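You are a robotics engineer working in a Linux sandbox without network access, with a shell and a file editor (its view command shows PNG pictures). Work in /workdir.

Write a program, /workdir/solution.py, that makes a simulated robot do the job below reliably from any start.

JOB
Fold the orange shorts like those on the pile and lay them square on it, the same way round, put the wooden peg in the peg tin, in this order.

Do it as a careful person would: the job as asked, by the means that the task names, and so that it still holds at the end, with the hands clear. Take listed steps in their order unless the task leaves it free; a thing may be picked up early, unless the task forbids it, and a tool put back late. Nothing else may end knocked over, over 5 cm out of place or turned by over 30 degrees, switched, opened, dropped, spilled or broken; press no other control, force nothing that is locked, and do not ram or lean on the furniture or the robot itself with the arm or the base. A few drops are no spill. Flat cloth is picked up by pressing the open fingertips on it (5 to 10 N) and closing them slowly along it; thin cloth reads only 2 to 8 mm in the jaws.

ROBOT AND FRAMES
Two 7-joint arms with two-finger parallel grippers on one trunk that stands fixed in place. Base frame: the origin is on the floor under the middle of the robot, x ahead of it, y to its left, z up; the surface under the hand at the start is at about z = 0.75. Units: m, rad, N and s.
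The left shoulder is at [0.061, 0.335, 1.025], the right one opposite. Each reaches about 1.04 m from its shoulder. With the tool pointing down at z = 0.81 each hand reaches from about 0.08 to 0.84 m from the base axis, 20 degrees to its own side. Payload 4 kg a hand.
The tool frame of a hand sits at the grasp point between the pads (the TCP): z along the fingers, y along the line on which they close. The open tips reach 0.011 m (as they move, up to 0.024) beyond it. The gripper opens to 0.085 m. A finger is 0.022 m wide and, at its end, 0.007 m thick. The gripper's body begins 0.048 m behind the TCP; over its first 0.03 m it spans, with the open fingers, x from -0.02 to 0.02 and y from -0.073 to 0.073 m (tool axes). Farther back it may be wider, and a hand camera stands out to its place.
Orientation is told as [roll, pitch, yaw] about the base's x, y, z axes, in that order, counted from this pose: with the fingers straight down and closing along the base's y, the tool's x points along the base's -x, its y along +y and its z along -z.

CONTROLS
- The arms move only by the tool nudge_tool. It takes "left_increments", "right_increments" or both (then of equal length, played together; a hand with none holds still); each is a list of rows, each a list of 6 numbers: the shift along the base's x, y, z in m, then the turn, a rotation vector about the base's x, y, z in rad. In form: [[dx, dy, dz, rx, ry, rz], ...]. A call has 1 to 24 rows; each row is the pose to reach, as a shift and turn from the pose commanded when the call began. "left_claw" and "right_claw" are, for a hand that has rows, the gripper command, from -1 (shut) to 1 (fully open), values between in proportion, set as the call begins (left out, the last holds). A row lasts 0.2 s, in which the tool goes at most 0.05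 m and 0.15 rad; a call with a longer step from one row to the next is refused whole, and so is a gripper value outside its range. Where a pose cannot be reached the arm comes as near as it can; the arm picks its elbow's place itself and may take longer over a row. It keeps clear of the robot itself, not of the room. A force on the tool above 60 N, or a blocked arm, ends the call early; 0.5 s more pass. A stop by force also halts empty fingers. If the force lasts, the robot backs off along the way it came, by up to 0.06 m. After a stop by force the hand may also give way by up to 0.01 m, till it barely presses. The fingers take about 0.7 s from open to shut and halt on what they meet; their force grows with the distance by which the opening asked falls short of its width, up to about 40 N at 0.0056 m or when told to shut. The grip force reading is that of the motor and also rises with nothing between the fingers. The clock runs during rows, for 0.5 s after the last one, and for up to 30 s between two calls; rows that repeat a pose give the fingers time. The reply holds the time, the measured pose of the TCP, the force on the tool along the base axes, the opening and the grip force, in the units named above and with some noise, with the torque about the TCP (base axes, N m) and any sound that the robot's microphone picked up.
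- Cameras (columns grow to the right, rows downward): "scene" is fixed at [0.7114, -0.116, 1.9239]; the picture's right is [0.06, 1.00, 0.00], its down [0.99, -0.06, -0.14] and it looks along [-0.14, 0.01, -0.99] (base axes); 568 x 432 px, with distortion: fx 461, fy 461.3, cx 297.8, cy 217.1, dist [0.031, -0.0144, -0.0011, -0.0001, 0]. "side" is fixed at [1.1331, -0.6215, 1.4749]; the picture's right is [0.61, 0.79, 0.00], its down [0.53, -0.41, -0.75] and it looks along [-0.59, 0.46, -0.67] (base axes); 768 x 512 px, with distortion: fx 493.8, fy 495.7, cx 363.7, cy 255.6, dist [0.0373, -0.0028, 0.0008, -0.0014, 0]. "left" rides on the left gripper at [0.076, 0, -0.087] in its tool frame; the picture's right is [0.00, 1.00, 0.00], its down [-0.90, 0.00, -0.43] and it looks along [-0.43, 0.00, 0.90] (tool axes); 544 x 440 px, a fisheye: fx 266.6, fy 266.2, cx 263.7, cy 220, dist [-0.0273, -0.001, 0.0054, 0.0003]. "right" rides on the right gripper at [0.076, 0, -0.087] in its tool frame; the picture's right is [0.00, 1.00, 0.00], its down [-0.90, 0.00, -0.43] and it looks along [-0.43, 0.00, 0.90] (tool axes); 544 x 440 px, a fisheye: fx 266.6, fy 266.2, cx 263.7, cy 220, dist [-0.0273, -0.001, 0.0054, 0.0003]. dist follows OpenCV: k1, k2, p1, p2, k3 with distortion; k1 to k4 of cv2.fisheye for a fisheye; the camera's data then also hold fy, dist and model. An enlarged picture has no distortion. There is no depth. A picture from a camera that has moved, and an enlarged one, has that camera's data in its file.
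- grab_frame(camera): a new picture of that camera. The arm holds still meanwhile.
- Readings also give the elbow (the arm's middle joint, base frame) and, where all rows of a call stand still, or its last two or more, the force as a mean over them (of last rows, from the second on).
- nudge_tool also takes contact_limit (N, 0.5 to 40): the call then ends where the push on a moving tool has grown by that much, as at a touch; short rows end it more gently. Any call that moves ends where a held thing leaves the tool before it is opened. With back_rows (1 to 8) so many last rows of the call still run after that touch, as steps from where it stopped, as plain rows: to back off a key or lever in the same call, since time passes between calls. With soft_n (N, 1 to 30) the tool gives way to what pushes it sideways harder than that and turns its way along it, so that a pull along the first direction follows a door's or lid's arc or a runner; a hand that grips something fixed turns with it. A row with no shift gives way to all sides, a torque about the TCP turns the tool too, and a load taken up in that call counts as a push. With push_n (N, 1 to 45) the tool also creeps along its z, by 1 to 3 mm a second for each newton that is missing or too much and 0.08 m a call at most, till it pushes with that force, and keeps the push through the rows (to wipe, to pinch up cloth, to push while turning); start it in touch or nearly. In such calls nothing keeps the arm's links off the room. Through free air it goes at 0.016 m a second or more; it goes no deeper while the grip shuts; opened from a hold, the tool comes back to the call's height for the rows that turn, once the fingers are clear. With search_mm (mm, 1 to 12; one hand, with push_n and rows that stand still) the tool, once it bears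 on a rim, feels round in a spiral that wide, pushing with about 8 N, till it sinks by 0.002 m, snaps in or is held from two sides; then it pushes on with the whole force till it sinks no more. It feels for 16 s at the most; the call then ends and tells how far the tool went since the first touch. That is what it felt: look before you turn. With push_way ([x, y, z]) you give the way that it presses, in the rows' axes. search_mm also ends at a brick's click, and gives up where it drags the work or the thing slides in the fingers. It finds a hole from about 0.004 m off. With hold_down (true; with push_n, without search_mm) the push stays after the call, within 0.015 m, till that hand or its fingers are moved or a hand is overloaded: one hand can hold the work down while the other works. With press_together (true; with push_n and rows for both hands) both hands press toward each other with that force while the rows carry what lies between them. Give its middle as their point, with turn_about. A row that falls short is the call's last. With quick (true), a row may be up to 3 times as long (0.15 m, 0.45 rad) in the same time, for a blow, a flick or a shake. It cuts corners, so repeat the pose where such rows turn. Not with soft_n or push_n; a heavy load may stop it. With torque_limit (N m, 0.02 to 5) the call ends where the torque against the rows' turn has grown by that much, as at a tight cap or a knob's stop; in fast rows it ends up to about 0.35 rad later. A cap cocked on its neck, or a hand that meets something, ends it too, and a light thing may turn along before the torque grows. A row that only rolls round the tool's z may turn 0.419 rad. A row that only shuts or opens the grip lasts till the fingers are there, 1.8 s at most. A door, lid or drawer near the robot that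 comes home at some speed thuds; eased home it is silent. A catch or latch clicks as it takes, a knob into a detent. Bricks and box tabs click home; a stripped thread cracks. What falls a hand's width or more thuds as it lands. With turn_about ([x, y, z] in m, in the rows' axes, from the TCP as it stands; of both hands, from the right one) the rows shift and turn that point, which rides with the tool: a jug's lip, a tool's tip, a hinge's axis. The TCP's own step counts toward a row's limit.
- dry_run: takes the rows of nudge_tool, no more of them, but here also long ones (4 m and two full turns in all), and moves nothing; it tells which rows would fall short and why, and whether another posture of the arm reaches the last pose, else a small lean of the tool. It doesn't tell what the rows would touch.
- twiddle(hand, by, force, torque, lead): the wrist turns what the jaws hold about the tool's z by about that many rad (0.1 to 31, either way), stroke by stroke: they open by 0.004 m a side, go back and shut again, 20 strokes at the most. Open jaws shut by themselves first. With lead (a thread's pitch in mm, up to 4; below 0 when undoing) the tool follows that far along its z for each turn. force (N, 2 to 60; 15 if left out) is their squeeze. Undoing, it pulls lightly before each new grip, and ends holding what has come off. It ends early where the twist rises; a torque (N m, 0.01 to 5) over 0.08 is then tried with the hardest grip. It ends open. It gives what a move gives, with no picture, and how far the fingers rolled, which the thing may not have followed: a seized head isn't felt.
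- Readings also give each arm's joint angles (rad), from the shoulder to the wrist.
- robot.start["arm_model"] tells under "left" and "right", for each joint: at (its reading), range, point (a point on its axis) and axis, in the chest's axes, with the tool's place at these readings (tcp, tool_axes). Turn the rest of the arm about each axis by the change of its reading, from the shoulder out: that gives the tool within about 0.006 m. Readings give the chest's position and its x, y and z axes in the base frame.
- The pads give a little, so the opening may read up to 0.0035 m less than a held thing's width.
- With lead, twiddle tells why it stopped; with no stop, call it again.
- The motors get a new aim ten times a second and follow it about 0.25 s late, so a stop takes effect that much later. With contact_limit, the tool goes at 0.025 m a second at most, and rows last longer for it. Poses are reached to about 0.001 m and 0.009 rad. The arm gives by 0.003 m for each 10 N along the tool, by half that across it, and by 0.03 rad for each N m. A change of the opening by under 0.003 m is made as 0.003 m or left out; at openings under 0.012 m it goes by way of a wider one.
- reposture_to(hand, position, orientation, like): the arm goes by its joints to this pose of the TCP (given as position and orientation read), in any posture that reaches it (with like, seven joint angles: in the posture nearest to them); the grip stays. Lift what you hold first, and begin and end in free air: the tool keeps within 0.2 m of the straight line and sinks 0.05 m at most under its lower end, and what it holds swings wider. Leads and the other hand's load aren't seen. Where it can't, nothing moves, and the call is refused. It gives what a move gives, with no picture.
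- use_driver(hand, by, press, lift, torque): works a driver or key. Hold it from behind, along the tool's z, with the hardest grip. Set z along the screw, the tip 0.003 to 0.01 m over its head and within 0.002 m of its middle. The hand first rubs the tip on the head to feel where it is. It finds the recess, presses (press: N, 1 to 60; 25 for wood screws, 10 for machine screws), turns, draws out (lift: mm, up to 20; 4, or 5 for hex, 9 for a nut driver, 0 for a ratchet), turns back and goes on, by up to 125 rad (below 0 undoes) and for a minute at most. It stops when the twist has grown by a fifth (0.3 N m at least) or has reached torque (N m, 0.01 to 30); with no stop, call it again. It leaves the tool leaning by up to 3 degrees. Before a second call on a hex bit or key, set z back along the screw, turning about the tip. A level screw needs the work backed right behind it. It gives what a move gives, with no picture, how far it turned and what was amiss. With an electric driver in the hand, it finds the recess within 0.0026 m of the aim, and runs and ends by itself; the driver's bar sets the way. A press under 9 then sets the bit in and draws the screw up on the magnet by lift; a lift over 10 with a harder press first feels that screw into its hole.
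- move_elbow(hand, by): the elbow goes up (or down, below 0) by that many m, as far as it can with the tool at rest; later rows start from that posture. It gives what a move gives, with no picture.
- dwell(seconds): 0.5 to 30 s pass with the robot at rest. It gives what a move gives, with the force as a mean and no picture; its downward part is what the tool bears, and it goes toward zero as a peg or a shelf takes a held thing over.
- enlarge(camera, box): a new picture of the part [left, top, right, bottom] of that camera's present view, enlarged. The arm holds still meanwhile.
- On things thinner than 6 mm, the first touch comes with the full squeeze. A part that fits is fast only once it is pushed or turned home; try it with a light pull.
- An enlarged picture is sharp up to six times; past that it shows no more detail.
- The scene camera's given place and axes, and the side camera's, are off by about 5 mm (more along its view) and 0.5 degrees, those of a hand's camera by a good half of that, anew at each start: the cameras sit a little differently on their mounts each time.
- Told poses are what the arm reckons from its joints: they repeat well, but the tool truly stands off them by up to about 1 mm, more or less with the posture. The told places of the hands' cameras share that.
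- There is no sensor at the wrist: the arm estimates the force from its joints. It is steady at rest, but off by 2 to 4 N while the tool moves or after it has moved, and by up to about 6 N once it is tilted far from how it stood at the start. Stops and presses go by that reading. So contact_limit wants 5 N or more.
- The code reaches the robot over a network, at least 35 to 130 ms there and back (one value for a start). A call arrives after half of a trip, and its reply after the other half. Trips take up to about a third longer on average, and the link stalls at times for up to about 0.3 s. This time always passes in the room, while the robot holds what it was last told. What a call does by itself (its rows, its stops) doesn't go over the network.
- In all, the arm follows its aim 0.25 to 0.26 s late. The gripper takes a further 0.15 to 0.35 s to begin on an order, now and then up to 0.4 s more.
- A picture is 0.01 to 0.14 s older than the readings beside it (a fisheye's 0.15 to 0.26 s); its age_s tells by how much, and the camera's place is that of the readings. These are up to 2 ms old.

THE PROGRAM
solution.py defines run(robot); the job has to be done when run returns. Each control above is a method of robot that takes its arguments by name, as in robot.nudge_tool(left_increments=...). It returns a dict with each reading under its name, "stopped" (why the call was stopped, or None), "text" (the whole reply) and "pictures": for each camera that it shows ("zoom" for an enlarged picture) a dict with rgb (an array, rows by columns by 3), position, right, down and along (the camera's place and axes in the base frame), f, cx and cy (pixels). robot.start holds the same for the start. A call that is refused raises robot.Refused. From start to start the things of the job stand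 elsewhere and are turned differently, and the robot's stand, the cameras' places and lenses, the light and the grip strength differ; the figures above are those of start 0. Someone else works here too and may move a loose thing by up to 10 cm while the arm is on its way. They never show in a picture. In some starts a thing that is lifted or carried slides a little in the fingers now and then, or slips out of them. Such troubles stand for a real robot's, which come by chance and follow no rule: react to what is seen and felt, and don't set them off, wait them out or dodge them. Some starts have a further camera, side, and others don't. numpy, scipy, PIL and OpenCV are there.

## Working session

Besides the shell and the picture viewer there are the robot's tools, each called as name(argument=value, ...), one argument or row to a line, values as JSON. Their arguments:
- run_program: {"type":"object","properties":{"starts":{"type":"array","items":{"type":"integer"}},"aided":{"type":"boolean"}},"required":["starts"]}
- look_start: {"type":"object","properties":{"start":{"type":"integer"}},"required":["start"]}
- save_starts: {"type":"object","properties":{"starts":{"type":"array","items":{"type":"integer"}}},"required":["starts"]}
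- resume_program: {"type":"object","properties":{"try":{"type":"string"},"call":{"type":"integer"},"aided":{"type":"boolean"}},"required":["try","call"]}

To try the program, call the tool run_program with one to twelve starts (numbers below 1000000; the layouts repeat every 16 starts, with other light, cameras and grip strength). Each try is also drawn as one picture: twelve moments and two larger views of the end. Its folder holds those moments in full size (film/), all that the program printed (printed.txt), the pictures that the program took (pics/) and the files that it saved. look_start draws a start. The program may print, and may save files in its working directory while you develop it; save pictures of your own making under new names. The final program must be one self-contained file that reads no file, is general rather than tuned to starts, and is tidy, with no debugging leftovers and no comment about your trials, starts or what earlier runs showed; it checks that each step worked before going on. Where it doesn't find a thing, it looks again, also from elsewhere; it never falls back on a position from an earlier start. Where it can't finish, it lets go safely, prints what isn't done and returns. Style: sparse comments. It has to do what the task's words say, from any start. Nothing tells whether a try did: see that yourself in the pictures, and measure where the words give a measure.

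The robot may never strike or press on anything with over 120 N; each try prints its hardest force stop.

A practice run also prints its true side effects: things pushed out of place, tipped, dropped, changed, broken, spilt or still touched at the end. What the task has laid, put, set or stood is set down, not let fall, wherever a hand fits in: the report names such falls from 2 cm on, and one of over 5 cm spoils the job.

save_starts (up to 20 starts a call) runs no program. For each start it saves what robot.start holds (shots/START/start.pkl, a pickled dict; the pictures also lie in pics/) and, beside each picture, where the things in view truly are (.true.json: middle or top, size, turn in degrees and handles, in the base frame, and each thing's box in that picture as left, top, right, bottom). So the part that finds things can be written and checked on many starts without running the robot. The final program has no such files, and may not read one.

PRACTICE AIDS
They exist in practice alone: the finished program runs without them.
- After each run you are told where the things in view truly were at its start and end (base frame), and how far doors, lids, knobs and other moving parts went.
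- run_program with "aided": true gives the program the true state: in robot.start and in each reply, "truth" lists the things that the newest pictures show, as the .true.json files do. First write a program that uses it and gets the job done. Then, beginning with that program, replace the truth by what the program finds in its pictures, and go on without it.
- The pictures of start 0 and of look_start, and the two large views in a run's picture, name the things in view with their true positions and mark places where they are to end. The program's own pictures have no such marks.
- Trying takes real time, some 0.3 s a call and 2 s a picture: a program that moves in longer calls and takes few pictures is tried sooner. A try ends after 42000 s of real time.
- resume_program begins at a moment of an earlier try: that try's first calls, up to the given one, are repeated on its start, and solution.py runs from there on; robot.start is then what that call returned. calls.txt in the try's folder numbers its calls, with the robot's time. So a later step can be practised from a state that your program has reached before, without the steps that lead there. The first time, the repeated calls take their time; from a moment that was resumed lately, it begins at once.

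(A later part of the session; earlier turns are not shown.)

```bash
cd /workdir && sed -n 285,305p dev/parts/d_job.py && cat dev/parts/a_geom.py
```

```text
        self.check_held(HANDS)
        log("SPAN %.3f from %.3f" % (self.bar()[4], norm(line)), taut)  #D
        return self.bar()[4] - 0.012 * taut

    def lay(self, end, angle, span, hang, drag, inward=True, floor=TABLE, lean=0.0, height=0.04, splay=0.0):
        """Lets the cloth, which hangs by (most, least), touch down and draws it out till the held edge is at end."""
        back = way(angle - PI / 2) * (1 if inward else -1)

        def bar(d, z, lean=0.0):
            return np.r_[end + d * back, floor + z, angle, span, lean]

        most, least = hang
        first = most + drag + 0.05
        self.carry([bar(first - 0.12, most + 0.06)], splay)
        self.carry([bar(first, most + 0.04), bar(least + drag - 0.02, least - 0.03), bar(least - 0.08, least - 0.065),
                    bar(0.05, height + 0.035, lean), bar(0, height, lean)], splay)

    # Spreading

    def lift_span(self, cloth, z, span):
        now = self.bar()
"""Spread the orange shorts, fold them like those on the pile, lay them on it, and put the peg in the tin."""
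import time  #D
import pickle  #D
import cv2
import numpy as np
from scipy.ndimage import map_coordinates
from scipy.spatial.transform import Rotation

PI = np.pi
HANDS = ("left", "right")
SIDE = {"left": 1.0, "right": -1.0}
OTHER = {"left": "right", "right": "left"}
DOWN = np.diag([-1.0, 1.0, -1.0])
UP = np.array([0.0, 0.0, 1.0])
TABLE = 0.75
UPPER, FORE, PALM = 0.4207, 0.3144, 0.3095
LIMIT = np.array([3.054, 2.199, 3.054, 2.53, 3.054, 2.042, 3.054])
SHOULDER = {h: np.array([0.06, 0.33 * SIDE[h], 1.025]) for h in HANDS}

# The flat shorts: u runs from the waistband to the hems, v across; one half is waist, hip, hem, inseam, crotch.
HALF = np.array([[0, 0], [0, 0.187], [0.04, 0.188], [0.1, 0.224], [0.16, 0.25], [0.28, 0.277], [0.31, 0.292],
                 [0.46, 0.3], [0.465, 0.055], [0.275, 0]])
WHOLE = np.vstack([HALF[1:], HALF[-2:0:-1] * [1, -1]])
WAIST = HALF[1]
CROSS_FOLD = 0.272
RIDGE = {"left": 0.03, "right": 0.25}
# Folded shorts: origin where the two folds meet, first axis along the lengthwise fold to the waistband.
FOLDED = np.array([[0.003, 0], [0.268, 0], [0.263, -0.188], [0.225, -0.191], [0.195, -0.21], [0.193, -0.283],
                   [0.181, -0.298], [0.03, -0.282], [-0.003, -0.265]])
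PILE_TOP = TABLE + 0.032
BOX = np.array([[1, 1], [1, -1], [-1, -1], [-1, 1]])
TIN, PEG = BOX * [0.05, 0.038], BOX * [0.036, 0.009]

RES = 0.0025
ORIGIN = np.array([0.18, -0.9])
GRID = ORIGIN + RES * np.stack(np.meshgrid(np.arange(372), np.arange(720), indexing="ij"), -1)


class Trouble(Exception):
    """A step did not go as planned."""


def log(*a):  #D
    with open("log.txt", "a") as f:  #D
        print(*a, file=f)  #D
#D
#D
def rotv(v):
    return Rotation.from_rotvec(v).as_matrix()


def turn_between(a, b):
    return Rotation.from_matrix(b @ a.T).as_rotvec()


def norm(v):
    return float(np.linalg.norm(v))


def lacking(have, want):
    return np.maximum(want - have, 0) ** 2


def unit(v):
    return np.asarray(v, float) / max(norm(v), 1e-9)


def wrap(a):
    return (a + PI) % (2 * PI) - PI


def heading(v):
    return float(np.arctan2(v[1], v[0]))


def way(a):
    return np.array([np.cos(a), np.sin(a)])


def at(p, z):
    return np.array([p[0], p[1], z])


def place(pose, pts):
    """Points given in the frame pose = (x, y, angle), in the base frame."""
    c, s = way(pose[2])
    return np.asarray(pts, float) @ np.array([[c, s], [-s, c]]) + pose[:2]


def local(pose, pts):
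    c, s = way(pose[2])
    return (np.asarray(pts, float) - pose[:2]) @ np.array([[c, -s], [s, c]])


def along(line, step=0.015, closed=False):
    line = np.vstack([line, line[:1]]) if closed else np.asarray(line)
    s = np.r_[0, np.cumsum(np.linalg.norm(np.diff(line, axis=0), axis=1))]
    t = np.linspace(0, s[-1], int(s[-1] / step) + 2)
    return np.stack([np.interp(t, s, c) for c in line.T], 1)


def frame(q):
    """Axes of a tool at the pose q = (x, y, z, yaw, lean toward x, lean toward y)."""
    return rotv([q[5], -q[4], 0]) @ rotv([0, 0, q[3]]) @ DOWN


def pose(p, z, yaw=PI, lean=(0, 0)):
    return np.r_[p[0], p[1], z, yaw, lean]


def raised(q, dz):
    return q + [0, 0, dz, 0, 0, 0]


def shifted(q, xy):
    return q + np.r_[xy[:2], 0, 0, 0, 0]


def natural_yaw(hand, p):
    return PI + heading(np.asarray(p)[:2] - SHOULDER[hand][:2])


def over(p, height, yaw=PI):
    """The pose from which a hand's camera has p, height below it, in the clear part of its view."""
    return pose(np.asarray(p)[:2] + 0.067 * way(yaw), TABLE + height - 0.095, yaw, -0.1 * way(yaw))


def parked(hand):
    return pose((0.45, 0.55 * SIDE[hand]), 1.12)


def tip_length(gap):
    return float(np.sqrt(0.0572 ** 2 - (gap / 2 - 0.006) ** 2) - 0.0329)


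def zyz(m):
    return (np.arctan2(m[:, 1, 2], m[:, 0, 2]), np.arccos(np.clip(m[:, 2, 2], -1, 1)),
            np.arctan2(m[:, 2, 1], -m[:, 2, 0]))


def wrist(q):
    return q[:3] - PALM * frame(q)[:, 2]


def posture(hand, goal):
    """Room left to the joint limits, joint angles and elbow of an arm whose tool is at goal."""
    s, r = SIDE[hand], frame(goal)
    w = wrist(goal) - SHOULDER[hand]
    slack = (UPPER + FORE - 0.008 - norm(w)) * 8
    d = np.clip(norm(w), 0.12, UPPER + FORE - 0.002)
    u = unit(w)
    q4 = np.arccos((d * d - UPPER ** 2 - FORE ** 2) / (2 * UPPER * FORE))
    a = np.arccos((d * d + UPPER ** 2 - FORE ** 2) / (2 * UPPER * d))
    up = unit(np.array([-0.3, 0, 1]) - u * (u @ [-0.3, 0, 1]))
    psi = np.linspace(-1.2, 1.2, 25)
    e = np.cos(psi)[:, None] * up + np.sin(psi)[:, None] * np.cross(u, up)
    z = np.cos(a) * u + np.sin(a) * e
    y = np.cross(e, u)
    upper = np.stack([np.cross(y, z), y, z], 2)
    a1, q2, a3 = zyz(upper)
    a5, q6, a7 = zyz((upper @ rotv([0, q4, 0])).transpose(0, 2, 1) @ r @ np.diag([-1.0, -1, 1]))
    q = np.stack([-s * a1, q2, s * a3, q4 + 0 * q2, s * a5, q6, s * a7], 1)
    flip = q.copy()
    flip[:, 4], flip[:, 5], flip[:, 6] = wrap(q[:, 4] + PI), -q6, wrap(q[:, 6] + PI)
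    q = np.where((np.abs(q[:, 4]) > 2.2)[:, None], flip, q)
    room = np.minimum((LIMIT - np.abs(q)).min(1), slack)
    k = np.argmax(np.minimum(room, 0.4) - 0.1 * psi ** 2)
    return room[k], q[k], SHOULDER[hand] + UPPER * z[k]


def room_at(hand, q):
    beyond = norm(wrist(q) - SHOULDER[hand]) - UPPER - FORE
    return -0.064 - 8 * beyond if beyond > 0 else posture(hand, q)[0]


def ease(hand, q):
    """q, leant toward or away from the shoulder by as little as makes it reachable."""
    out = q[:2] - SHOULDER[hand][:2]
    leans = np.arange(0, 1.6, 0.06) if norm(wrist(q) - SHOULDER[hand]) > 0.33 else -np.arange(0, 0.9, 0.06)
    best = None
    for a in leans:
        leant = q + np.r_[0, 0, 0, 0, a * unit(out)]
        room = room_at(hand, leant)
        if room >= 0.09:
            return leant
        if best is None or room > best[0]:
            best = room, leant
    return best[1]


def arm_gap(poses):
    """Least distance between the middle lines of the two arms."""
    a, b = (along([SHOULDER[h], posture(h, q)[2], wrist(q), q[:3]], 0.03) for h, q in poses.items())
    return np.linalg.norm(a[:, None] - b, axis=2).min()


def apart(poses):
    """The poses, eased, with the tools leant by as little as keeps the two arms clear of each other."""
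    poses = {h: ease(h, q) for h, q in poses.items()}
    while len(poses) == 2 and arm_gap(poses) < 0.18:
        leant = [(h, q + np.r_[0, 0, 0, 0, 0.1 * way(a)]) for h, q in poses.items() for a in np.arange(8) * PI / 4]
        best = max(({**poses, h: q} for h, q in leant if room_at(h, q) > 0.07), key=arm_gap, default=poses)
        if arm_gap(best) < arm_gap(poses) + 0.004:
            break
        poses = best
    return poses


def touching(p, z, yaw, lean, gap):
    """The pose whose fingertips, level and gap apart, touch the height z around p."""
    reach, side = tip_length(gap), np.sign(lean)
    back = reach * np.sin(lean) - 0.005 * side * min(1.0, abs(lean) / 0.3)
    return pose(p - back * way(yaw), z + reach * np.cos(lean) + 0.011 * abs(np.sin(lean)), yaw, lean * way(yaw))


def roomiest(spots, yaws, z, gaps):
    """Poses for both hands to touch their spots, leant so that the arms are clear of each other."""
    options = []
    for h in HANDS:
        poses = [touching(spots[h], z, yaws[h], lean, gaps[h]) for lean in np.arange(-0.9, 0.91, 0.1)]
        options.append([q for q in poses if min(room_at(h, q), room_at(h, raised(q, 0.03))) > 0.09])
    pairs = [dict(left=a, right=b) for a in options[0] for b in options[1]]
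    if not pairs:
        raise Trouble("the cloth is out of reach")
    return max(pairs, key=lambda g: min(arm_gap(g), 0.2) - 0.04 * sum(norm(q[4:]) ** 2 for q in g.values()))


def least_lean(hand, p, z, yaw, gap, most=0.7):
    side = np.sign(way(yaw) @ (p - SHOULDER[hand][:2]))
    for lean in np.arange(0, most + 0.01, 0.05):
        q = touching(p, z, yaw, side * lean, gap)
        if room_at(hand, raised(q, 0.04)) > 0.09 and room_at(hand, q) > 0.09:
            return q
    return None
```

```bash
cd /workdir && cat dev/parts/b_see.py dev/parts/c_rig.py dev/parts/x_dev.py
```

```text
class Picture:
    def __init__(self, pic):
        self.rgb = np.asarray(pic["rgb"])
        self.p = np.array(pic["position"], float)
        self.r = np.array([pic["right"], pic["down"], pic["along"]], float)
        self.f = np.array([pic["f"], pic.get("fy", pic["f"])], float)
        self.c = np.array([pic["cx"], pic["cy"]], float)

    def flat(self, xy=GRID, z=TABLE):
        """The picture laid on the plane z, and where it shows that plane rather than the fingers."""
        v = ((np.dstack([xy, np.full(xy.shape[:2], z)]) - self.p) @ self.r.T).astype(np.float32)
        tan = v[..., :2] / np.maximum(v[..., 2:], 1e-3)
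        uv = (tan * self.f + self.c).astype(np.float32)
        step = np.linalg.norm(xy[0, 1] - xy[0, 0]) * self.f[0] / (self.p[2] - z)
        rgb = cv2.GaussianBlur(self.rgb, (0, 0), 0.35 * step) if step > 1.5 else self.rgb
        rgb = cv2.remap(rgb, uv[..., 0], uv[..., 1], cv2.INTER_LINEAR)
        inside = ((uv > 1) & (uv < np.array(self.rgb.shape[1::-1]) - 2)).all(-1)
        across, down = np.abs(tan[..., 0]), tan[..., 1]
        fingers = (down > 0.7) | (down > 0.12) & (across > 0.27) & (across < 0.45 + 1.1 * down)
        return rgb, inside & ~fingers


def grow(mask, n):
    return cv2.dilate(mask.astype(np.uint8), cv2.getStructuringElement(cv2.MORPH_ELLIPSE, (2 * n + 1,) * 2)) > 0


def shrink(mask, n):
    return ~grow(~mask, n)


def blobs(mask):
    n, labels, stats, _ = cv2.connectedComponentsWithStats(mask.astype(np.uint8))
    return [labels == k + 1 for k in np.argsort(-stats[1:, 4])[:12]]


def solid(mask):
    """The largest blob, with its small holes filled."""
    if not mask.any():
        return mask
    mask = blobs(mask)[0]
    for hole in blobs(~mask)[1:]:
        if hole.sum() * RES ** 2 < 0.001:
            mask |= hole
    return mask


def chroma(rgb):
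    c = np.log(cv2.GaussianBlur(rgb.astype(np.float32), (0, 0), 0.6) + 4)
    return c[..., 0] - c[..., 1], c[..., 1] - c[..., 2], c[..., 1]


def tint(rgb):
    """Colour against that of the table's wood: log red/green and log green/blue."""
    rg, gb, light = chroma(rgb)
    wood = (light > 4.4) & (gb > 0.15) & (gb < 0.6) & (rg > 0.02) & (rg < 0.33) & (rgb[..., 0] < 253)
    if wood.sum() < 200:
        return rg - 0.2, gb - 0.38
    return rg - np.median(rg[wood]), gb - np.median(gb[wood])


def is_orange(rgb):
    rg, gb = tint(rgb)
    return (rg - 0.6 * gb > 0.11) & (rg > 0.09) & (gb > -0.14) & (rgb[..., 0] > 35)


def is_green(rgb):
    rg, gb = tint(rgb)
    return (rg < -0.17) & (gb > -0.2) & (rgb[..., 1] > 30)


def is_blue(rgb):
    rg, gb = tint(rgb)
    return (rg + gb < -0.85) & (rgb[..., 2] > 40)


def agreed(views, test):
    """Where the colour test holds in every view that shows the place."""
    yes, no = np.zeros((2,) + GRID.shape[:2], bool)
    for rgb, valid in views:
        mask = test(rgb)
        yes |= mask & valid
        no |= ~mask & valid
    return grow(shrink(yes & ~no, 1), 1)


def cell(pts):
    return (np.asarray(pts) - ORIGIN) / RES


def paint(outline):
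    mask = np.zeros(GRID.shape[:2], np.uint8)
    return cv2.fillPoly(mask, [np.round(cell(outline)[:, ::-1] * 16).astype(np.int32)], 1, shift=4) > 0


def distance(mask):
    """Signed distance to the mask's edge in m, below 0 inside it."""
    inner, outer = (cv2.distanceTransform(m.astype(np.uint8), cv2.DIST_L2, 5) for m in (mask, ~mask))
    return RES * np.where(mask, 0.5 - inner, outer - 0.5)


def sample(field, pts):
    return map_coordinates(field, np.moveaxis(cell(pts), -1, 0), order=1, mode="nearest")


def placed(poses, pts):
    c, s = np.cos(poses[:, 2:]), np.sin(poses[:, 2:])
    return np.stack([poses[:, :1] + c * pts[:, 0] - s * pts[:, 1], poses[:, 1:2] + s * pts[:, 0] + c * pts[:, 1]], -1)


def fit(dist, edge, poses, inner=None, scale=0.01):
    """The pose that best lays the edge points on a blob's edge (and the inner ones inside it), and its misfit, 0 to 1."""
    poses = np.array(poses, float)
    pts = edge if inner is None else np.vstack([edge, inner])
    free = np.arange(len(pts)) >= len(edge)
    slopes = np.gradient(cv2.GaussianBlur(dist, (0, 0), 1.5), RES)
    for s in np.geomspace(4 * scale, scale, 14):
        p = placed(poses, pts)
        r = sample(dist, p)
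        gx, gy = (sample(g, p) for g in slopes)
        arm = p - poses[:, None, :2]
        jac = np.stack([gx, gy, gy * arm[..., 0] - gx * arm[..., 1]], -1)
        w = np.where(free & (r < 0), 0, 1 / (1 + (r / s) ** 2) ** 2)
        normal = np.einsum("npi,np,npj->nij", jac, w, jac) + np.diag([0.05, 0.05, 0.005])
        poses -= np.linalg.solve(normal, np.einsum("npi,np->ni", jac, w * r)[..., None])[..., 0]
    r = sample(dist, placed(poses, pts))
    r = np.where(free, np.maximum(r, 0), r)
    misfit = (r * r / (r * r + scale * scale)).sum(1) / len(edge)
    k = np.argmin(misfit)
    return np.r_[poses[k, :2], wrap(poses[k, 2])], float(misfit[k])


def fit_shape(mask, shape, angles=np.arange(0, 2 * PI, PI / 12)):
    edge = along(shape, closed=True)
    middle = GRID[mask].mean(0)
    poses = [np.r_[middle - place(np.array([0, 0, a]), edge.mean(0)), a] for a in angles]
    return fit(distance(mask), edge, poses)


def strays(mask, outline):
    """How far the blob falls short of the outline at the worst, and how far it sticks out of it."""
    return float(sample(distance(mask), along(outline, 0.01, closed=True)).max()), float(distance(paint(outline))[mask].max())


class Tip:
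    """A corner of the cloth's outline; cover is the share of a disc around it that the cloth fills."""

    def __init__(self, p, inward, cover):
        self.p, self.inward, self.cover = p, inward, cover
        self.kind = None


def tips(mask, radius=0.04):
    n = int(radius / RES)
    i, j = np.mgrid[-n:n + 1, -n:n + 1]
    disc = (i * i + j * j <= n * n).astype(np.float32)
    disc /= disc.sum()
    rim = max(cv2.findContours(mask.astype(np.uint8), cv2.RETR_EXTERNAL, cv2.CHAIN_APPROX_NONE)[0], key=len)[:, 0]
    rim = rim[:, 1], rim[:, 0]
    cover, di, dj = (cv2.filter2D(mask.astype(np.float32), -1, disc * np.float32(w))[rim] for w in (1, i, j))
    found = []
    for k in np.argsort(cover):
        if cover[k] > 0.47:
            break
        if all(norm(GRID[rim][k] - t.p) > radius for t in found):
            found.append(Tip(GRID[rim][k], unit([di[k], dj[k]]), float(cover[k])))
    return found


class Cloth:
    """The outline of the shorts on the table, from one or two views."""

    def __init__(self, views, within=None):
        seen = [is_orange(rgb) & valid for rgb, valid in views]
        anywhere = np.any(seen, 0) if within is None else np.any(seen, 0) & within
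        dists = [distance(solid(grow(shrink(anywhere & (own | ~valid), 1), 1))) for own, (_, valid) in zip(seen, views)]
        self.dist = np.maximum(np.mean(dists, 0), np.max(dists, 0) - 0.002)
        self.mask = solid(self.dist < 0)
        self.area = self.mask.sum() * RES ** 2
        if self.area < 0.01:
            raise Trouble("the shorts are not in view")
        self.rim = GRID[self.mask & ~shrink(self.mask, 1)]
        self.middle = GRID[self.mask].mean(0)
        self.tips = tips(self.mask)

    def corner(self, near, outward, radius=0.06):
        """The point of the outline around near that juts out farthest."""
        gaps = np.linalg.norm(self.rim - near, axis=1)
        rim = self.rim[gaps <= max(radius, gaps.min())]
        return Tip(rim[np.argmax(rim @ outward)], -outward, 0.25)

    def waist(self, near):
        """The pose of the waistband, if it lies along the outline near that pose, and the misfit."""
        starts = [near + [dx, dy, da] for dx in (0, 0.08) for dy in (-0.04, 0, 0.04) for da in (-0.15, 0.15)]
        edge = along([[0.16, 0.232], WAIST, WAIST * [1, -1], [0.16, -0.232]])
        inner = [[u, v] for u in (0.06, 0.14, 0.22) for v in (-0.16, -0.08, 0, 0.08, 0.16)] + [[0.3, -0.2], [0.3, 0.2]]
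        return fit(self.dist, edge, starts, np.array(inner), 0.014)

    def between_legs(self, lie):
        """The bare table between the legs, from the crotch on, as rows of u, middle and width."""
        across = np.arange(-0.14, 0.14, 0.002)
        rows = []
        for u in np.arange(0.22, 0.52, 0.005):
            bare = sample(self.dist, place(lie, np.c_[np.full(len(across), u), across])) > 0
            if not bare.any():
                rows = []
                continue
            runs = np.cumsum(~bare)
            nearest = np.argmin(np.where(bare, np.abs(across - (rows[-1][1] if rows else 0)), 1))
            run = across[bare & (runs == runs[nearest])]
            if run[0] == across[0] or run[-1] == across[-1]:
                break
            rows.append((u, run.mean(), run[-1] - run[0] + 0.002))
        return np.reshape(rows, (-1, 3))


def box_of(pts):
    """Middle, length, width and direction of the tightest rectangle around the points."""
    middle, (a, b), angle = cv2.minAreaRect(np.float32(pts * 1000))
    return np.array(middle) / 1000, max(a, b) / 1000, min(a, b) / 1000, np.radians(angle) + (PI / 2 if a < b else 0)


def patch(middle, half, res):
    steps = np.arange(-half, half, res)
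    return middle[:2] + np.stack(np.meshgrid(steps, steps, indexing="ij"), -1)


def shift_between(a, b, most=25):
    """By how many cells the detail of picture a has moved in picture b; None if that is unclear."""
    a, b = (np.log(rgb[..., 1].astype(np.float32) + 10) for rgb in (a, b))
    a, b = (cv2.GaussianBlur(v, (0, 0), 1) - cv2.GaussianBlur(v, (0, 0), 3) for v in (a, b))
    match = cv2.matchTemplate(b, a[most:-most, most:-most], cv2.TM_CCOEFF_NORMED)
    peak = np.array(np.unravel_index(np.argmax(match), match.shape))
    rivals = match.copy()
    rivals[max(peak[0] - 4, 0):peak[0] + 5, max(peak[1] - 4, 0):peak[1] + 5] = 0
    log("MATCH %.2f rival %.2f" % (match.max(), rivals.max()), peak - most)  #D
    return peak - most if match.max() > max(0.3, rivals.max() + 0.03) else None


def peg_shapes(picture, middle, half):
    """Peg-sized spots of sharp detail on the soft grain of the wood: (score, middle, direction), best first."""
    xy = patch(middle, half, 0.001)
    rgb, valid = picture.flat(xy, TABLE + 0.007)
    dark = rgb[..., 0] < 0.7 * np.median(rgb[..., 0][valid])
    valid &= ~grow(shrink(is_orange(rgb) | is_blue(rgb) | is_green(rgb) & dark, 4), 14)
    light = np.log(rgb[..., 1].astype(np.float32) + 10)
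    sharp = np.abs(cv2.GaussianBlur(light, (0, 0), 0.8) - cv2.GaussianBlur(light, (0, 0), 2.0))
    sharp = cv2.GaussianBlur(sharp, (0, 0), 2.0) * shrink(valid, 6)
    if not sharp.any():
        return []
    floor = np.median(sharp[sharp > 0])
    found = []
    for blob in blobs(shrink(grow(sharp > 3 * floor, 3), 3)):
        core = blob & (sharp > 0.4 * np.percentile(sharp[blob], 95))
        centre, length, width, angle = box_of(xy[core])
        if 0.055 < length < 0.1 and 0.008 < width < 0.04:
            found.append((float(sharp[core].mean() / floor), centre, angle))
    return sorted(found, key=lambda f: -f[0])


def tin_in(picture, xy=GRID):
    rgb, valid = picture.flat(xy, TABLE + 0.028)
    for blob in blobs(grow(is_blue(rgb) & valid & (xy[..., 0] > 0.22), 1)):
        middle, length, width, angle = box_of(xy[blob])
        if 0.085 < length < 0.125 and 0.06 < width < 0.1:
            return np.r_[middle, angle]
    return None


def peg_in(picture, tin):
    """The pose of the peg if it shows against the tin, and whether it lies within its walls."""
    xy = patch(tin, 0.07, 0.001)
    rgb, _ = picture.flat(xy, TABLE + 0.02)
    rg, gb = tint(rgb)
    room = (TIN[0] - np.abs(local(tin, xy))).min(-1)
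    wood = grow(shrink((rg + gb > -0.45) & (room > 0.001), 2), 2)
    for blob in blobs(wood):
        middle, length, width, angle = box_of(xy[blob])
        if length > 0.04 and room[blob].max() > 0.015:
            log("  blob %.3f %.3f room %.4f" % (length, width, room[blob].min()))  #D
            return np.r_[middle, angle], length > 0.055 and room[blob].min() > 0.003
    return None, False


class Rig:
    """The arms, grippers and hand cameras."""

    def __init__(self, robot):
        self.robot = robot
        self.last = robot.start
        self.camera_off = {h: np.zeros(2) for h in HANDS}
        self.truth = None  #D

    def call(self, control, **args):
        try:
            return getattr(self.robot, control)(**args)
        except self.robot.Refused as refusal:
            raise Trouble(str(refusal)) from None

    def place(self, h):
        return np.array(self.last[h + "_position"], float)

    def axes(self, h):
        return Rotation.from_euler("xyz", self.last[h + "_orientation"]).as_matrix() @ DOWN

    def pose(self, h):
        p, r = self.place(h), self.axes(h)
        lean = unit(r[:2, 2]) * np.arccos(np.clip(-r[2, 2], -1, 1))
        upright = rotv([-lean[1], lean[0], 0]) @ r @ DOWN
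        middle = natural_yaw(h, p)
        return np.r_[p, middle + wrap(heading(upright[:, 0]) - middle), lean]

    def width(self, h):
        return self.last[h + "_gripper_width"]

    def rows(self, h, path):
        p0, r0 = self.place(h), self.axes(h)
        p, r, rows = p0, r0, []
        for q in path:
            shift, turn = q[:3] - p, turn_between(r, frame(q))
            p = p + shift * min(1.0, 0.049 / max(norm(shift), 1e-9))
            r = rotv(turn * min(1.0, 0.147 / max(norm(turn), 1e-9))) @ r
            rows.append([float(v) for v in np.r_[p - p0, turn_between(r0, r)]])
        return rows

    def play(self, paths, gaps=None, **options):
        """Runs the paths, a pose a row; gaps are the openings to set as they begin."""
        count = len(next(iter(paths.values())))
        calls = -(-count // 24)
        for k in range(calls):
            part = {h: path[k * count // calls:(k + 1) * count // calls] for h, path in paths.items()}
            args = {h + "_increments": self.rows(h, path) for h, path in part.items()}
            if gaps and k == 0:
                args.update({h + "_claw": float(np.clip(g / 0.0425 - 1, -1, 1)) for h, g in gaps.items()})
            t0 = time.time()  #D
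            self.last = self.call("nudge_tool", **args, **options)
            self.note("n%d %s" % (len(part[next(iter(part))]), "".join(o[0] for o in options)), t0)  #D
            if self.last["stopped"]:
                if "contact_limit" in options and "left the tool" not in self.last["stopped"]:
                    return True
                raise Trouble(self.last["stopped"])
            if not options and any(norm(self.place(h) - path[-1][:3]) > 0.03 for h, path in part.items()):
                raise Trouble("a hand fell short")
        return False

    def go(self, goals, speed=0.045, gaps=None, rest=0, **options):
        """Moves through the poses, leaning the tools where reach asks for it. True if a touch ended it."""
        ways = {h: np.atleast_2d(g) for h, g in goals.items()}
        paths = {h: [] for h in ways}
        now = {h: self.pose(h) for h in ways}
        for k in range(len(next(iter(ways.values())))):
            n = 1 + int(max(max(norm(w[k, :3] - now[h][:3]) / 0.1, abs(w[k, 3] - now[h][3]) / 0.5) for h, w in ways.items()))
            knots = [{h: now[h] + t * (w[k] - now[h]) for h, w in ways.items()} for t in np.arange(1, n + 1) / n]
            knots = [now] + [{h: ease(h, q) for h, q in poses.items()} if options else apart(poses) for poses in knots]
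            knots = {h: np.array([poses[h] for poses in knots]) for h in ways}
            effort = np.max([[max(norm(b[:3] - a[:3]) / speed, norm(turn_between(frame(a), frame(b))) / 0.135, 1e-3)
                              for a, b in zip(q, q[1:])] for q in knots.values()], axis=0)
            marks = np.r_[0, np.cumsum(effort)]
            steps = np.linspace(0, marks[-1], int(np.ceil(marks[-1] - 0.05)) + 1 + (marks[-1] <= 0.05))[1:]
            for h, q in knots.items():
                paths[h] += list(np.stack([np.interp(steps, marks, c) for c in q.T], 1))
                now[h] = q[-1]
        return self.play({h: path + [now[h]] * rest for h, path in paths.items()}, gaps, **options)

    def stay(self, gaps, rows=1, **options):
        self.play({h: [self.pose(h)] * rows for h in gaps}, gaps, **options)

    def repose(self, h, q):
        t0 = time.time()  #D
        self.last = self.call(
            "reposture_to", hand=h, position=[float(v) for v in q[:3]], like=[float(v) for v in posture(h, q)[1]],
            orientation=[float(v) for v in Rotation.from_matrix(frame(q) @ DOWN).as_euler("xyz")])
        self.note("repose", t0)  #D

    def zoom(self, h, pts=None, margin=0.03, z=TABLE):
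        """An enlarged picture of the points on the table, or of all that the hand's camera has ahead of it."""
        box = [60, 0, 467, 300]
        if pts is not None:
            pts = np.atleast_2d(pts)[:, :2]
            pts = np.vstack([pts + margin * way(a) for a in np.arange(8) * PI / 4])
            v = (np.c_[pts, np.full(len(pts), z)] - self.place(h)) @ self.axes(h) - [0.076, 0, -0.087]
            v = v @ np.array([[0, 1, 0], [-0.9, 0, -0.43], [-0.43, 0, 0.9]]).T
            off = np.linalg.norm(v[:, :2], axis=1, keepdims=True) + 1e-9
            angle = np.arctan2(off, v[:, 2:])
            uv = 266.5 * v[:, :2] / off * angle * (1 - 0.027 * angle ** 2) + [263.7, 220]
            low = np.clip(uv.min(0), 0, [500, 396])
            box = np.r_[low, np.clip(uv.max(0), low + 40, [543, 439])]
        reply = self.call("enlarge", camera=h, box=[int(b) for b in box])
        self.truth = next((t for t in reply.get("truth") or [] if "own_corners" in t), self.truth)  #D
        picture = Picture(reply["pictures"]["zoom"])
        picture.p[:2] -= place(np.r_[0, 0, self.pose(h)[3]], self.camera_off[h])
        return picture

    def align_cameras(self, spots):
        """Views a spot with each hand turned either way: the shift between the views tells how its camera is off."""
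        views, turns = {h: [] for h in spots}, {h: [] for h in spots}
        for turn in (-1.3, 1.3):
            self.go({h: over(p, 0.5, natural_yaw(h, p) + turn) for h, p in spots.items()})
            for h, p in spots.items():
                views[h].append(self.zoom(h, p, 0.21).flat(patch(p, 0.145, 0.001), TABLE + 0.01)[0])
                turns[h].append(rotv(self.pose(h)[3] * UP)[:2, :2])
        for h in spots:
            shift = shift_between(*views[h])
            cv2.imwrite("align_%s.png" % h, np.hstack(views[h])[..., ::-1])  #D
            if shift is not None:
                self.camera_off[h] += np.linalg.solve(turns[h][1] - turns[h][0], 0.001 * shift)
        log("ALIGN", self.camera_off)  #D
#D
    def note(self, what, t0):  #D
        extra = [l[:150] for l in self.last["text"].split("\n") if l and not l.startswith(("clock", "left_", "right_", "chest")) and "joints allow" not in l and "mean force" not in l]  #D
        log("  %s %.0fs t%.1f" % (what, time.time() - t0, self.last["clock"]), *["%s %s w%.1f F%.0f q%.1f,%.1f" % (h[0], " ".join("%.3f" % v for v in self.place(h)), 1000 * self.width(h), norm(self.last[h + "_ft_force"]), *self.last[h + "_joint angles"][:2]) for h in HANDS], *extra)  #D
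def VARIANT(robot):  #D
    import os, re  #D
    m = re.search(r"start(\d+)", os.getcwd())  #D
    k = int(m.group(1)) if m else 0  #D
    v = dict(slack=k % 2, u=(0.44, 0.385, 0.34)[k // 2 % 3], looks=13)  #D
    log("VARIANT", k, v)  #D
    return v  #D
```

View /workdir/start0/pics/000_scene.png

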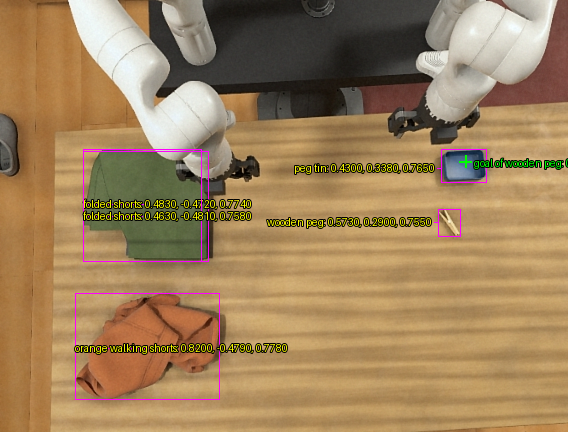

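```bash
cd /workdir && for k in 12 13 14 15 16 17 18 19 20 21 22 23; do echo "=== $k"; grep -v '^  n[0-9]\|^  repose\|^MATCH\|^PAIR\|^ALIGN\|^PEG\|^TIN\|^IN TIN\|  blob' runs/015_start$k/log.txt | cut -c1-150 | awk '/^ACT halve/{f=1} f' | grep -v '^SPAN' | sed -e 's/(\[\[.*\]\], /(/' | head -60; done | head -330
```

```text
=== 12
ACT halve
  at u 0.430 v -0.017 width 0.020 gap 0.195 [ 0.38 -0.06  0.77  3.2   0.6   0.04] [ 0.8  -0.06  0.77  3.2   0.3   0.02]
HELD 7.4 3.9
LOOK 8 area 0.120 ([0.615, 0.271, 0.778], 0.49, 0.801)
HALF [ 0.652 -0.276  1.057] misfit 0.30 short 0.026 out 0.077 off [0.451 0.321]
ACT ends
HELD 2.7 5.9
LOOK 9 area 0.113 ([0.628, 0.058, 0.762], 0.46, 0.804)
HALF [ 0.947 -0.294  1.65 ] misfit 0.53 short 0.078 out 0.058 off [0.32  0.585]
ACT ends
HELD 6.2 9.4
LOOK 10 area 0.112 ([0.935, 0.153, 0.767], 0.46, 0.805
HALF [ 0.722  0.16  -1.748] misfit 0.54 short 0.061 out 0.047 off [0.039 0.163]
ACT ends
HELD 4.3 3.1
LOOK 11 area 0.092 ([0.765, 0.083, 0.751], 0.37, 0.801)
HALF [ 0.737  0.214 -1.731] misfit 0.59 short 0.086 out 0.036 off [-0.016  0.149]
ACT strip
  at right [ 0.69 -0.02  0.77  2.84  0.   -0.  ]
HELD 2.0
LOOK 12 area 0.130 ([0.952, 0.011, 0.78], 0.53, 0.812)
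HALF [ 0.859 -0.404  1.235] misfit 0.44 short 0.042 out 0.106 off [0.458 0.564]
ACT ends
HELD 3.5 6.2
LOOK 13 area 0.166 ([0.508, -0.092, 0.759], 0.67, 0.78
WAIST [ 0.508 -0.069  0.098] misfit 0.23 (array([ 0.29, -0.02,  0.01]), array([ 0.33 , -0.041,  0.18 ]))
ACT ends
HELD 2.7 5.5
=== 13
ACT halve
  at u 0.425 v -0.010 width 0.026 gap 0.210 [ 0.32  0.01  0.77  3.08  0.1  -0.01] [ 0.73 -0.03  0.77  3.08  0.1  -0.01]
HELD 8.0 3.5
LOOK 13 area 0.122 ([0.826, 0.03, 0.783], 0.49, 0.792)
HALF [ 0.64  -0.277  1.048] misfit 0.30 short 0.028 out 0.076 off [0.458 0.311]
ACT ends
HELD 4.0 4.7
=== 14
ACT halve
  at u 0.380 v 0.003 width 0.024 gap 0.205 [0.33 0.02 0.77 3.19 0.3  0.01] [0.69 0.03 0.77 3.19 0.1  0.  ]
HELD 6.0 5.1
LOOK 7 area 0.122 ([0.62, 0.274, 0.758], 0.49, 0.791)
HALF [ 0.613  0.28  -2.079] misfit 0.19 short 0.006 out 0.030 off [-0.011  0.009]
PILE [ 0.296 -0.3    0.032] 0.03
ACT pile
  at gap 0.213 [ 0.51  0.03  0.78  2.63  0.09 -0.05] [ 0.7  -0.08  0.78  2.63 -0.09  0.05]
HELD 8.7 7.5
LOOK 8 pile [-0.008 -0.     0.04 ] misfit 0.42 short 0.012 out 0.124 {'name': 'orange walking shorts', 'centre': [0.465, -0.35, 0.785], 'corners': [[0
LOOK 9 area 0.119 ([0.604, -0.315, 0.783], 0.43, 0.82
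HALF [ 0.478 -0.102 -2.19 ] misfit 0.53 short 0.068 out 0.073 off [0.387 0.083]
ACT strip
  at right [ 0.31 -0.59  0.77  1.17 -0.   -0.  ]
HELD 0.0
TROUBLE the cloth is not in the fingers
LOOK 10 area 0.119 ([0.607, -0.321, 0.781], 0.43, 0.
HALF [ 0.489 -0.102 -2.222] misfit 0.53 short 0.068 out 0.078 off [0.382 0.093]
ACT strip
  at right [ 0.28 -0.58  0.77  3.22  0.    0.  ]
HELD 0.0
TROUBLE the cloth is not in the fingers
LOOK 11 area 0.121 ([0.597, -0.323, 0.781], 0.43, 0.82
HALF [ 0.472 -0.11  -2.195] misfit 0.53 short 0.066 out 0.066 off [0.397 0.082]
ACT strip
  at right [ 0.31 -0.61  0.77  1.5  -0.   -0.  ]
HELD 0.0
TROUBLE the cloth is not in the fingers
LOOK 12 area 0.120 ([0.599, -0.323, 0.78], 0.43, 0.8
HALF [ 0.475 -0.11  -2.2  ] misfit 0.53 short 0.067 out 0.072 off [0.396 0.085]
ACT strip
  at right [ 0.33 -0.6   0.77  1.36 -0.   -0.  ]
HELD 0.0
TROUBLE the cloth is not in the fingers
LOOK 13 area 0.120 ([0.6, -0.324, 0.78], 0.43, 0.828
HALF [ 0.482 -0.111 -2.224] misfit 0.53 short 0.067 out 0.077 off [0.393 0.09 ]
ACT strip
  at right [ 0.35 -0.61  0.77  1.45 -0.   -0.  ]
HELD 0.0
TROUBLE the cloth is not in the fingers
LOOK 14 area 0.120 ([0.6, -0.31, 0.779], 0.44, 0.828)
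HALF [ 0.467 -0.102 -2.156] misfit 0.52 short 0.067 out 0.055 off [0.393 0.073]
ACT strip
  at left [ 0.42 -0.19  0.77  2.06  0.   -0.  ]
HELD 3.3
=== 15
ACT halve
  at u 0.380 v 0.008 width 0.026 gap 0.203 [ 0.33 -0.01  0.78  3.19  0.4   0.02] [0.7  0.   0.77 3.19 0.1  0.  ]
HELD 7.6 4.8
LOOK 7 area 0.114 ([0.803, 0.04, 0.769], 0.46, 0.795)
HALF [ 0.634  0.251 -2.147] misfit 0.33 short 0.031 out 0.054 off [-0.022  0.026]
ACT ends
HELD 8.8 4.0
LOOK 8 area 0.133 ([0.895, 0.181, 0.754], 0.54, 0.802)
HALF [ 0.573 -0.22   0.509] misfit 0.51 short 0.066 out 0.178 off [0.416 0.209]
ACT ends
HELD 8.0 3.2
LOOK 9 area 0.132 ([0.902, 0.227, 0.781], 0.53, 0.822)
HALF [ 0.916 -0.234  1.623] misfit 0.51 short 0.062 out 0.111 off [0.257 0.513]
ACT ends
HELD 3.2 4.4
LOOK 10 area 0.171 ([0.515, -0.027, 0.765], 0.69, 0.79
WAIST [ 0.512 -0.035  0.073] misfit 0.10 (array([ 0.285, -0.006,  0.018]), array([ 0.335, -0.022,  0.218]))
ACT waist
HELD 6.4 6.0
LOOK 11 area 0.217 ([0.315, -0.013, 0.763], 0.89, 0.778)
WAIST [ 0.308 -0.022  0.025] misfit 0.10 (array([ 0.28 , -0.01 ,  0.018]), array([ 0.45 , -0.011,  0.104]))
ACT wipe
LOOK 12 area 0.214 ([0.315, -0.014, 0.763], 0.88, 0.778
WAIST [ 0.311 -0.021  0.044] misfit 0.05 (array([ 0.275, -0.011,  0.008]), array([ 0.455, -0.003,  0.252]))
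ACT halve
  at u 0.380 v 0.005 width 0.028 gap 0.208 [ 0.32 -0.01  0.78  3.19  0.4   0.02] [0.69 0.   0.77 3.19 0.1  0.  ]
HELD 6.4 3.6
LOOK 13 area 0.118 ([0.621, 0.246, 0.759], 0.48, 0.79)
HALF [ 0.609  0.255 -2.056] misfit 0.15 short 0.006 out 0.026 off [-0.013  0.003]
PILE [ 0.3   -0.329  0.035] 0.09
ACT pile
  at gap 0.203 [ 0.51  0.    0.78  2.66  0.09 -0.05] [ 0.7  -0.1   0.78  2.66 -0.09  0.05]
HELD 12.0 3.6
LOOK 14 pile [-0.007  0.     0.029] misfit 0.37 short 0.014 out 0.098 {'name': 'orange walking shorts', 'centre': [0.465, -0.393, 0.788], 'corners': [
=== 16
ACT halve
  at u 0.335 v 0.009 width 0.032 gap 0.204 [ 0.34 -0.01  0.78  3.16  0.4   0.01] [ 0.67 -0.    0.77  3.16  0.    0.  ]
HELD 4.0 4.0
LOOK 7 area 0.116 ([0.629, 0.266, 0.764], 0.47, 0.797)
HALF [ 0.633  0.271 -2.116] misfit 0.09 short 0.006 out 0.008 off [-0.019  0.01 ]
PILE [ 0.36  -0.317 -0.051] 0.04
ACT pile
  at gap 0.200 [ 0.52  0.02  0.78  2.6   0.09 -0.05] [ 0.71 -0.09  0.78  2.6   0.   -0.  ]
HELD 8.4 8.1
LOOK 8 pile [-0.007 -0.002  0.037] misfit 0.23 short 0.012 out 0.021 {'name': 'orange walking shorts', 'centre': [0.477, -0.451, 0.792], 'corners': [[
LOOK 9 area 0.082 ([0.637, -0.326, 0.8], 0.31, 0.818)
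HALF [ 0.418 -0.161 -1.879] misfit 0.61 short 0.188 out 0.044 off [0.463 0.04 ]
ACT strip
  at right [ 0.36 -0.62  0.77  1.08 -0.   -0.  ]
HELD 0.0
TROUBLE the cloth is not in the fingers
LOOK 10 area 0.083 ([0.635, -0.313, 0.801], 0.31, 0.8
HALF [ 0.178 -0.627 -0.023] misfit 0.62 short 0.162 out 0.043 off [0.987 0.065]
ACT strip
  at right [ 0.38 -0.63  0.77  1.41 -0.   -0.  ]
HELD 0.0
TROUBLE the cloth is not in the fingers
LOOK 11 area 0.083 ([0.635, -0.313, 0.801], 0.31, 0.8
HALF [ 0.178 -0.627 -0.021] misfit 0.61 short 0.162 out 0.043 off [0.987 0.065]
ACT strip
  at right [ 0.38 -0.58  0.8   1.15 -0.   -0.  ]
HELD 7.1
LOOK 12 area 0.050 ([0.695, -0.183, 0.771], 0.2, 0.81
HALF [ 0.587 -0.292 -0.872] misfit 0.75 short 0.207 out 0.006 off [0.492 0.252]
ACT strip
  at right [ 0.71 -0.21  0.77  2.07  0.   -0.  ]
HELD 5.3
LOOK 13 area 0.105 ([0.783, -0.479, 0.751], 0.4, 0.791)
HALF [ 0.857 -0.485  1.107] misfit 0.49 short 0.071 out 0.037 off [0.525 0.582]
ACT ends
HELD 4.3 2.8
LOOK 14 area 0.148 ([0.865, -0.233, 0.8], 0.59, 0.814)
WAIST [ 0.575 -0.007 -0.595] misfit 0.52 0
ACT ends
HELD 4.7 5.9
=== 17
ACT halve
  at u 0.335 v -0.005 width 0.028 gap 0.213 [0.32 0.14 0.77 3.14 0.2  0.  ] [0.64 0.13 0.77 3.14 0.2  0.  ]
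HELD 4.3 2.0
LOOK 8 area 0.119 ([0.62, 0.412, 0.761], 0.48, 0.791)
HALF [ 0.597 -0.119  0.935] misfit 0.36 short 0.045 out 0.049 off [0.444 0.288]
ACT ends
HELD 5.6 7.9
LOOK 9 area 0.190 ([0.912, 0.413, 0.767], 0.76, 0.783)
WAIST [0.554 0.112 0.469] misfit 0.60 0
ACT ends
HELD 3.6 4.9
LOOK 10 area 0.178 ([0.509, 0.115, 0.757], 0.72, 0.785)
WAIST [0.513 0.119 0.03 ] misfit 0.12 (array([ 0.29 , -0.011,  0.02 ]), array([ 0.34 , -0.018,  0.226]))
ACT waist
HELD 5.2 4.9
LOOK 11 area 0.223 ([0.298, 0.13, 0.754], 0.9, 0.78)
WAIST [0.3   0.132 0.041] misfit 0.11 (array([ 0.285, -0.01 ,  0.018]), array([ 0.46 , -0.007,  0.124]))
ACT wipe
LOOK 12 area 0.220 ([0.298, 0.13, 0.754], 0.88, 0.777)
WAIST [0.302 0.135 0.057] misfit 0.06 (array([ 0.285, -0.006,  0.006]), array([0.455, 0.004, 0.078]))
ACT halve
  at u 0.335 v 0.000 width 0.022 gap 0.203 [0.32 0.14 0.77 3.2  0.2  0.01] [0.64 0.15 0.77 3.2  0.2  0.01]
HELD 7.2 2.3
LOOK 13 area 0.118 ([0.636, 0.409, 0.763], 0.48, 0.802)
HALF [ 0.636  0.426 -2.086] misfit 0.46 short 0.054 out 0.047 off [-0.025  0.008]
ACT ends
HELD 7.9 2.9
=== 18
ACT halve
  at u 0.430 v 0.011 width 0.024 gap 0.199 [0.33 0.   0.77 3.16 0.3  0.01] [0.75 0.02 0.77 3.16 0.3  0.01]
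HELD 4.8 3.9
LOOK 7 area 0.129 ([0.612, 0.261, 0.763], 0.53, 0.804)
HALF [ 0.646 -0.283  0.984] misfit 0.40 short 0.029 out 0.063 off [0.447 0.311]
ACT ends
HELD 3.7 2.8
TROUBLE the cloth is not in the fingers
LOOK 8 area 0.094 ([0.869, 0.195, 0.751], 0.39, 0.805)
HALF [ 0.869 -0.078  1.44 ] misfit 0.61 short 0.114 out 0.111 off [0.158 0.402]
ACT ends
HELD 5.5 3.9
LOOK 9 area 0.149 ([0.578, 0.121, 0.757], 0.61, 0.789)
WAIST [ 0.577  0.116 -0.326] misfit 0.12 (array([0.27 , 0.09 , 0.094]), array([0.27 , 0.09 , 0.094]))
ACT waist
HELD 9.7 3.9
LOOK 10 area 0.225 ([0.308, -0.001, 0.759], 0.94, 0.776
WAIST [ 0.309 -0.001  0.022] misfit 0.12 (array([ 0.28 , -0.003,  0.004]), array([ 0.46 , -0.009,  0.104]))
ACT wipe
LOOK 11 area 0.223 ([0.309, -0.003, 0.758], 0.92, 0.77
WAIST [ 0.312 -0.002  0.063] misfit 0.06 (array([ 0.275, -0.007,  0.004]), array([0.455, 0.005, 0.04 ]))
ACT halve
  at u 0.425 v 0.006 width 0.022 gap 0.210 [0.32 0.01 0.78 3.2  0.4  0.03] [0.74 0.03 0.77 3.2  0.2  0.01]
HELD 6.4 2.1
LOOK 12 area 0.136 ([0.61, 0.264, 0.768], 0.57, 0.799)
WAIST [ 0.554  0.087 -0.348] misfit 0.31 0
ACT ends
HELD 6.9 4.4
LOOK 13 area 0.136 ([0.57, -0.136, 0.767], 0.56, 0.793
WAIST [ 0.576 -0.152  0.268] misfit 0.42 (array([ 0.285, -0.024,  0.03 ]), array([ 0.31 , -0.044,  0.166]))
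ACT ends
HELD 4.8 3.9
=== 19
ACT halve
  at u 0.425 v 0.004 width 0.026 gap 0.204 [0.33 0.11 0.77 3.21 0.3  0.02] [0.74 0.14 0.77 3.21 0.5  0.03]
HELD 6.1 6.4
LOOK 12 area 0.119 ([0.6, 0.386, 0.762], 0.48, 0.786)
HALF [ 0.604  0.391 -2.088] misfit 0.16 short 0.007 out 0.020 off [-0.02   0.011]
PILE [ 0.294 -0.182 -0.006] 0.04
ACT pile
  at gap 0.218 [ 0.49  0.14  0.78  2.62  0.17 -0.1 ] [ 0.69  0.03  0.78  2.62  0.09 -0.05]
HELD 8.0 9.6
LOOK 13 pile [-0.009  0.011  0.041] misfit 0.34 short 0.016 out 0.038 {'name': 'orange walking shorts', 'centre': [0.44, -0.275, 0.793], 'corners': [[
LOOK 14 area 0.092 ([0.558, -0.165, 0.797], 0.33, 0.8
HALF [ 0.218 -0.557  0.405] misfit 0.60 short 0.091 out 0.046 off [0.994 0.151]
ACT strip
  at right [ 0.44 -0.45  0.8   2.21  0.   -0.  ]
HELD 2.9
=== 20
ACT halve
  at u 0.380 v -0.010 width 0.030 gap 0.215 [0.33 0.11 0.77 3.23 0.3  0.03] [0.7  0.13 0.77 3.23 0.3  0.03]
HELD 7.9 6.0
LOOK 8 area 0.120 ([0.662, 0.417, 0.768], 0.49, 0.793)
HALF [ 0.663  0.415 -2.311] misfit 0.29 short 0.020 out 0.037 off [-0.004  0.02 ]
PILE [ 0.402 -0.144 -0.007] 0.04
ACT pile
  at gap 0.212 [ 0.5   0.19  0.78  2.4   0.07 -0.07] [ 0.66  0.05  0.78  2.4   0.07 -0.07]
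HELD 4.8 4.0
LOOK 9 pile [-0.009 -0.009  0.041] misfit 0.29 short 0.019 out 0.019 {'name': 'orange walking shorts', 'centre': [0.525, -0.28, 0.796], 'corners': [[0
=== 21
ACT halve
  at u 0.380 v 0.000 width 0.026 gap 0.206 [0.33 0.13 0.77 3.18 0.2  0.01] [0.69 0.13 0.77 3.18 0.3  0.01]
HELD 8.4 2.4
LOOK 7 area 0.137 ([0.805, 0.144, 0.764], 0.56, 0.798)
WAIST [ 0.528  0.194 -0.379] misfit 0.38 0
ACT ends
HELD 2.7 3.6
LOOK 8 area 0.179 ([0.748, 0.248, 0.756], 0.72, 0.787)
WAIST [0.569 0.058 0.777] misfit 0.56 0
ACT ends
HELD 3.6 3.6
LOOK 9 area 0.175 ([0.514, 0.109, 0.754], 0.71, 0.797)
WAIST [0.512 0.108 0.058] misfit 0.08 (array([ 0.285, -0.001,  0.008]), array([ 0.34 , -0.016,  0.23 ]))
ACT waist
HELD 3.6 3.6
LOOK 10 area 0.192 ([0.309, 0.124, 0.756], 0.78, 0.785
WAIST [0.311 0.125 0.027] misfit 0.14 (array([ 0.285, -0.006,  0.01 ]), array([ 0.46 , -0.002,  0.122]))
ACT wipe
LOOK 11 area 0.187 ([0.31, 0.123, 0.754], 0.76, 0.785)
WAIST [0.313 0.123 0.053] misfit 0.22 (array([0.3  , 0.009, 0.004]), array([0.46 , 0.022, 0.054]))
ACT waist
HELD 4.4 4.0
LOOK 12 area 0.190 ([0.307, 0.12, 0.756], 0.77, 0.781)
WAIST [0.309 0.119 0.015] misfit 0.21 (array([ 0.285, -0.005,  0.004]), array([ 0.465, -0.003,  0.12 ]))
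ACT waist
HELD 3.6 3.6
LOOK 13 area 0.187 ([0.301, 0.123, 0.756], 0.76, 0.781
WAIST [ 0.301  0.121 -0.029] misfit 0.21 (array([ 0.285, -0.002,  0.01 ]), array([ 0.46 , -0.004,  0.118]))
ACT waist
HELD 6.8 6.8
=== 22
ACT halve
  at u 0.315 v -0.007 width 0.044 gap 0.196 [ 0.42 -0.08  0.77  3.22  0.9   0.07] [ 0.73 -0.07  0.76  3.22  0.1   0.01]
HELD 4.8 6.4
LOOK 7 area 0.108 ([0.659, 0.243, 0.762], 0.44, 0.8)
HALF [ 0.649  0.257 -2.043] misfit 0.21 short 0.026 out 0.004 off [-0.012 -0.002]
PILE [ 0.361 -0.399  0.333] 0.09
ACT pile
  at gap 0.210 [ 0.55  0.    0.78  2.67  0.27 -0.14] [ 0.75 -0.1   0.78  2.67  0.09 -0.05]
HELD 6.4 9.2
LOOK 8 pile [ 0.    -0.001 -0.074] misfit 0.24 short 0.050 out 0.017 {'name': 'orange walking shorts', 'centre': [0.51, -0.493, 0.795], 'corners': [[0
LOOK 9 area 0.079 ([0.625, -0.331, 0.787], 0.3, 0.825)
HALF [ 0.261 -0.744  0.245] misfit 0.55 short 0.161 out 0.024 off [1.049 0.162]
ACT strip
  at right [ 0.44 -0.68  0.77  1.46 -0.   -0.  ]
TROUBLE stopped in row 1 (right hand): the held thing left the tool; the commanded pose is now the measured one
LOOK 10 area 0.079 ([0.626, -0.332, 0.787], 0.29, 0.8
HALF [ 0.26  -0.743  0.242] misfit 0.56 short 0.160 out 0.024 off [1.048 0.161]
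ACT strip
  at right [ 0.63 -0.52  0.8   2.57  0.   -0.  ]
HELD 1.5
TROUBLE the cloth is not in the fingers
LOOK 11 area 0.078 ([0.63, -0.337, 0.791], 0.29, 0.82
HALF [ 0.253 -0.74   0.221] misfit 0.57 short 0.166 out 0.023 off [1.049 0.153]
ACT strip
  at right [ 0.46 -0.69  0.77  1.61  0.   -0.  ]
HELD 0.0
TROUBLE the cloth is not in the fingers
LOOK 12 area 0.078 ([0.63, -0.337, 0.791], 0.29, 0.82
HALF [ 0.253 -0.74   0.222] misfit 0.56 short 0.165 out 0.023 off [1.049 0.153]
ACT strip
  at right [ 0.43 -0.66  0.77  1.1  -0.   -0.  ]
HELD 1.5
LOOK 13 area 0.091 ([0.671, -0.096, 0.795], 0.37, 0.80
HALF [ 0.649  0.042 -1.432] misfit 0.54 short 0.126 out 0.079 off [0.173 0.105]
ACT ends
HELD 8.8 3.5
TROUBLE the cloth is not in the fingers
LOOK 14 area 0.099 ([0.734, 0.164, 0.752], 0.4, 0.802)
HALF [ 0.699  0.466 -1.747] misfit 0.57 short 0.110 out 0.086 off [-0.218 -0.064]
ACT ends
HELD 6.4 5.9
=== 23
ACT halve
  at u 0.315 v -0.007 width 0.044 gap 0.206 [0.38 0.08 0.78 3.27 0.5  0.07] [0.68 0.1  0.76 3.27 0.2  0.03]
HELD 2.8 2.4
```

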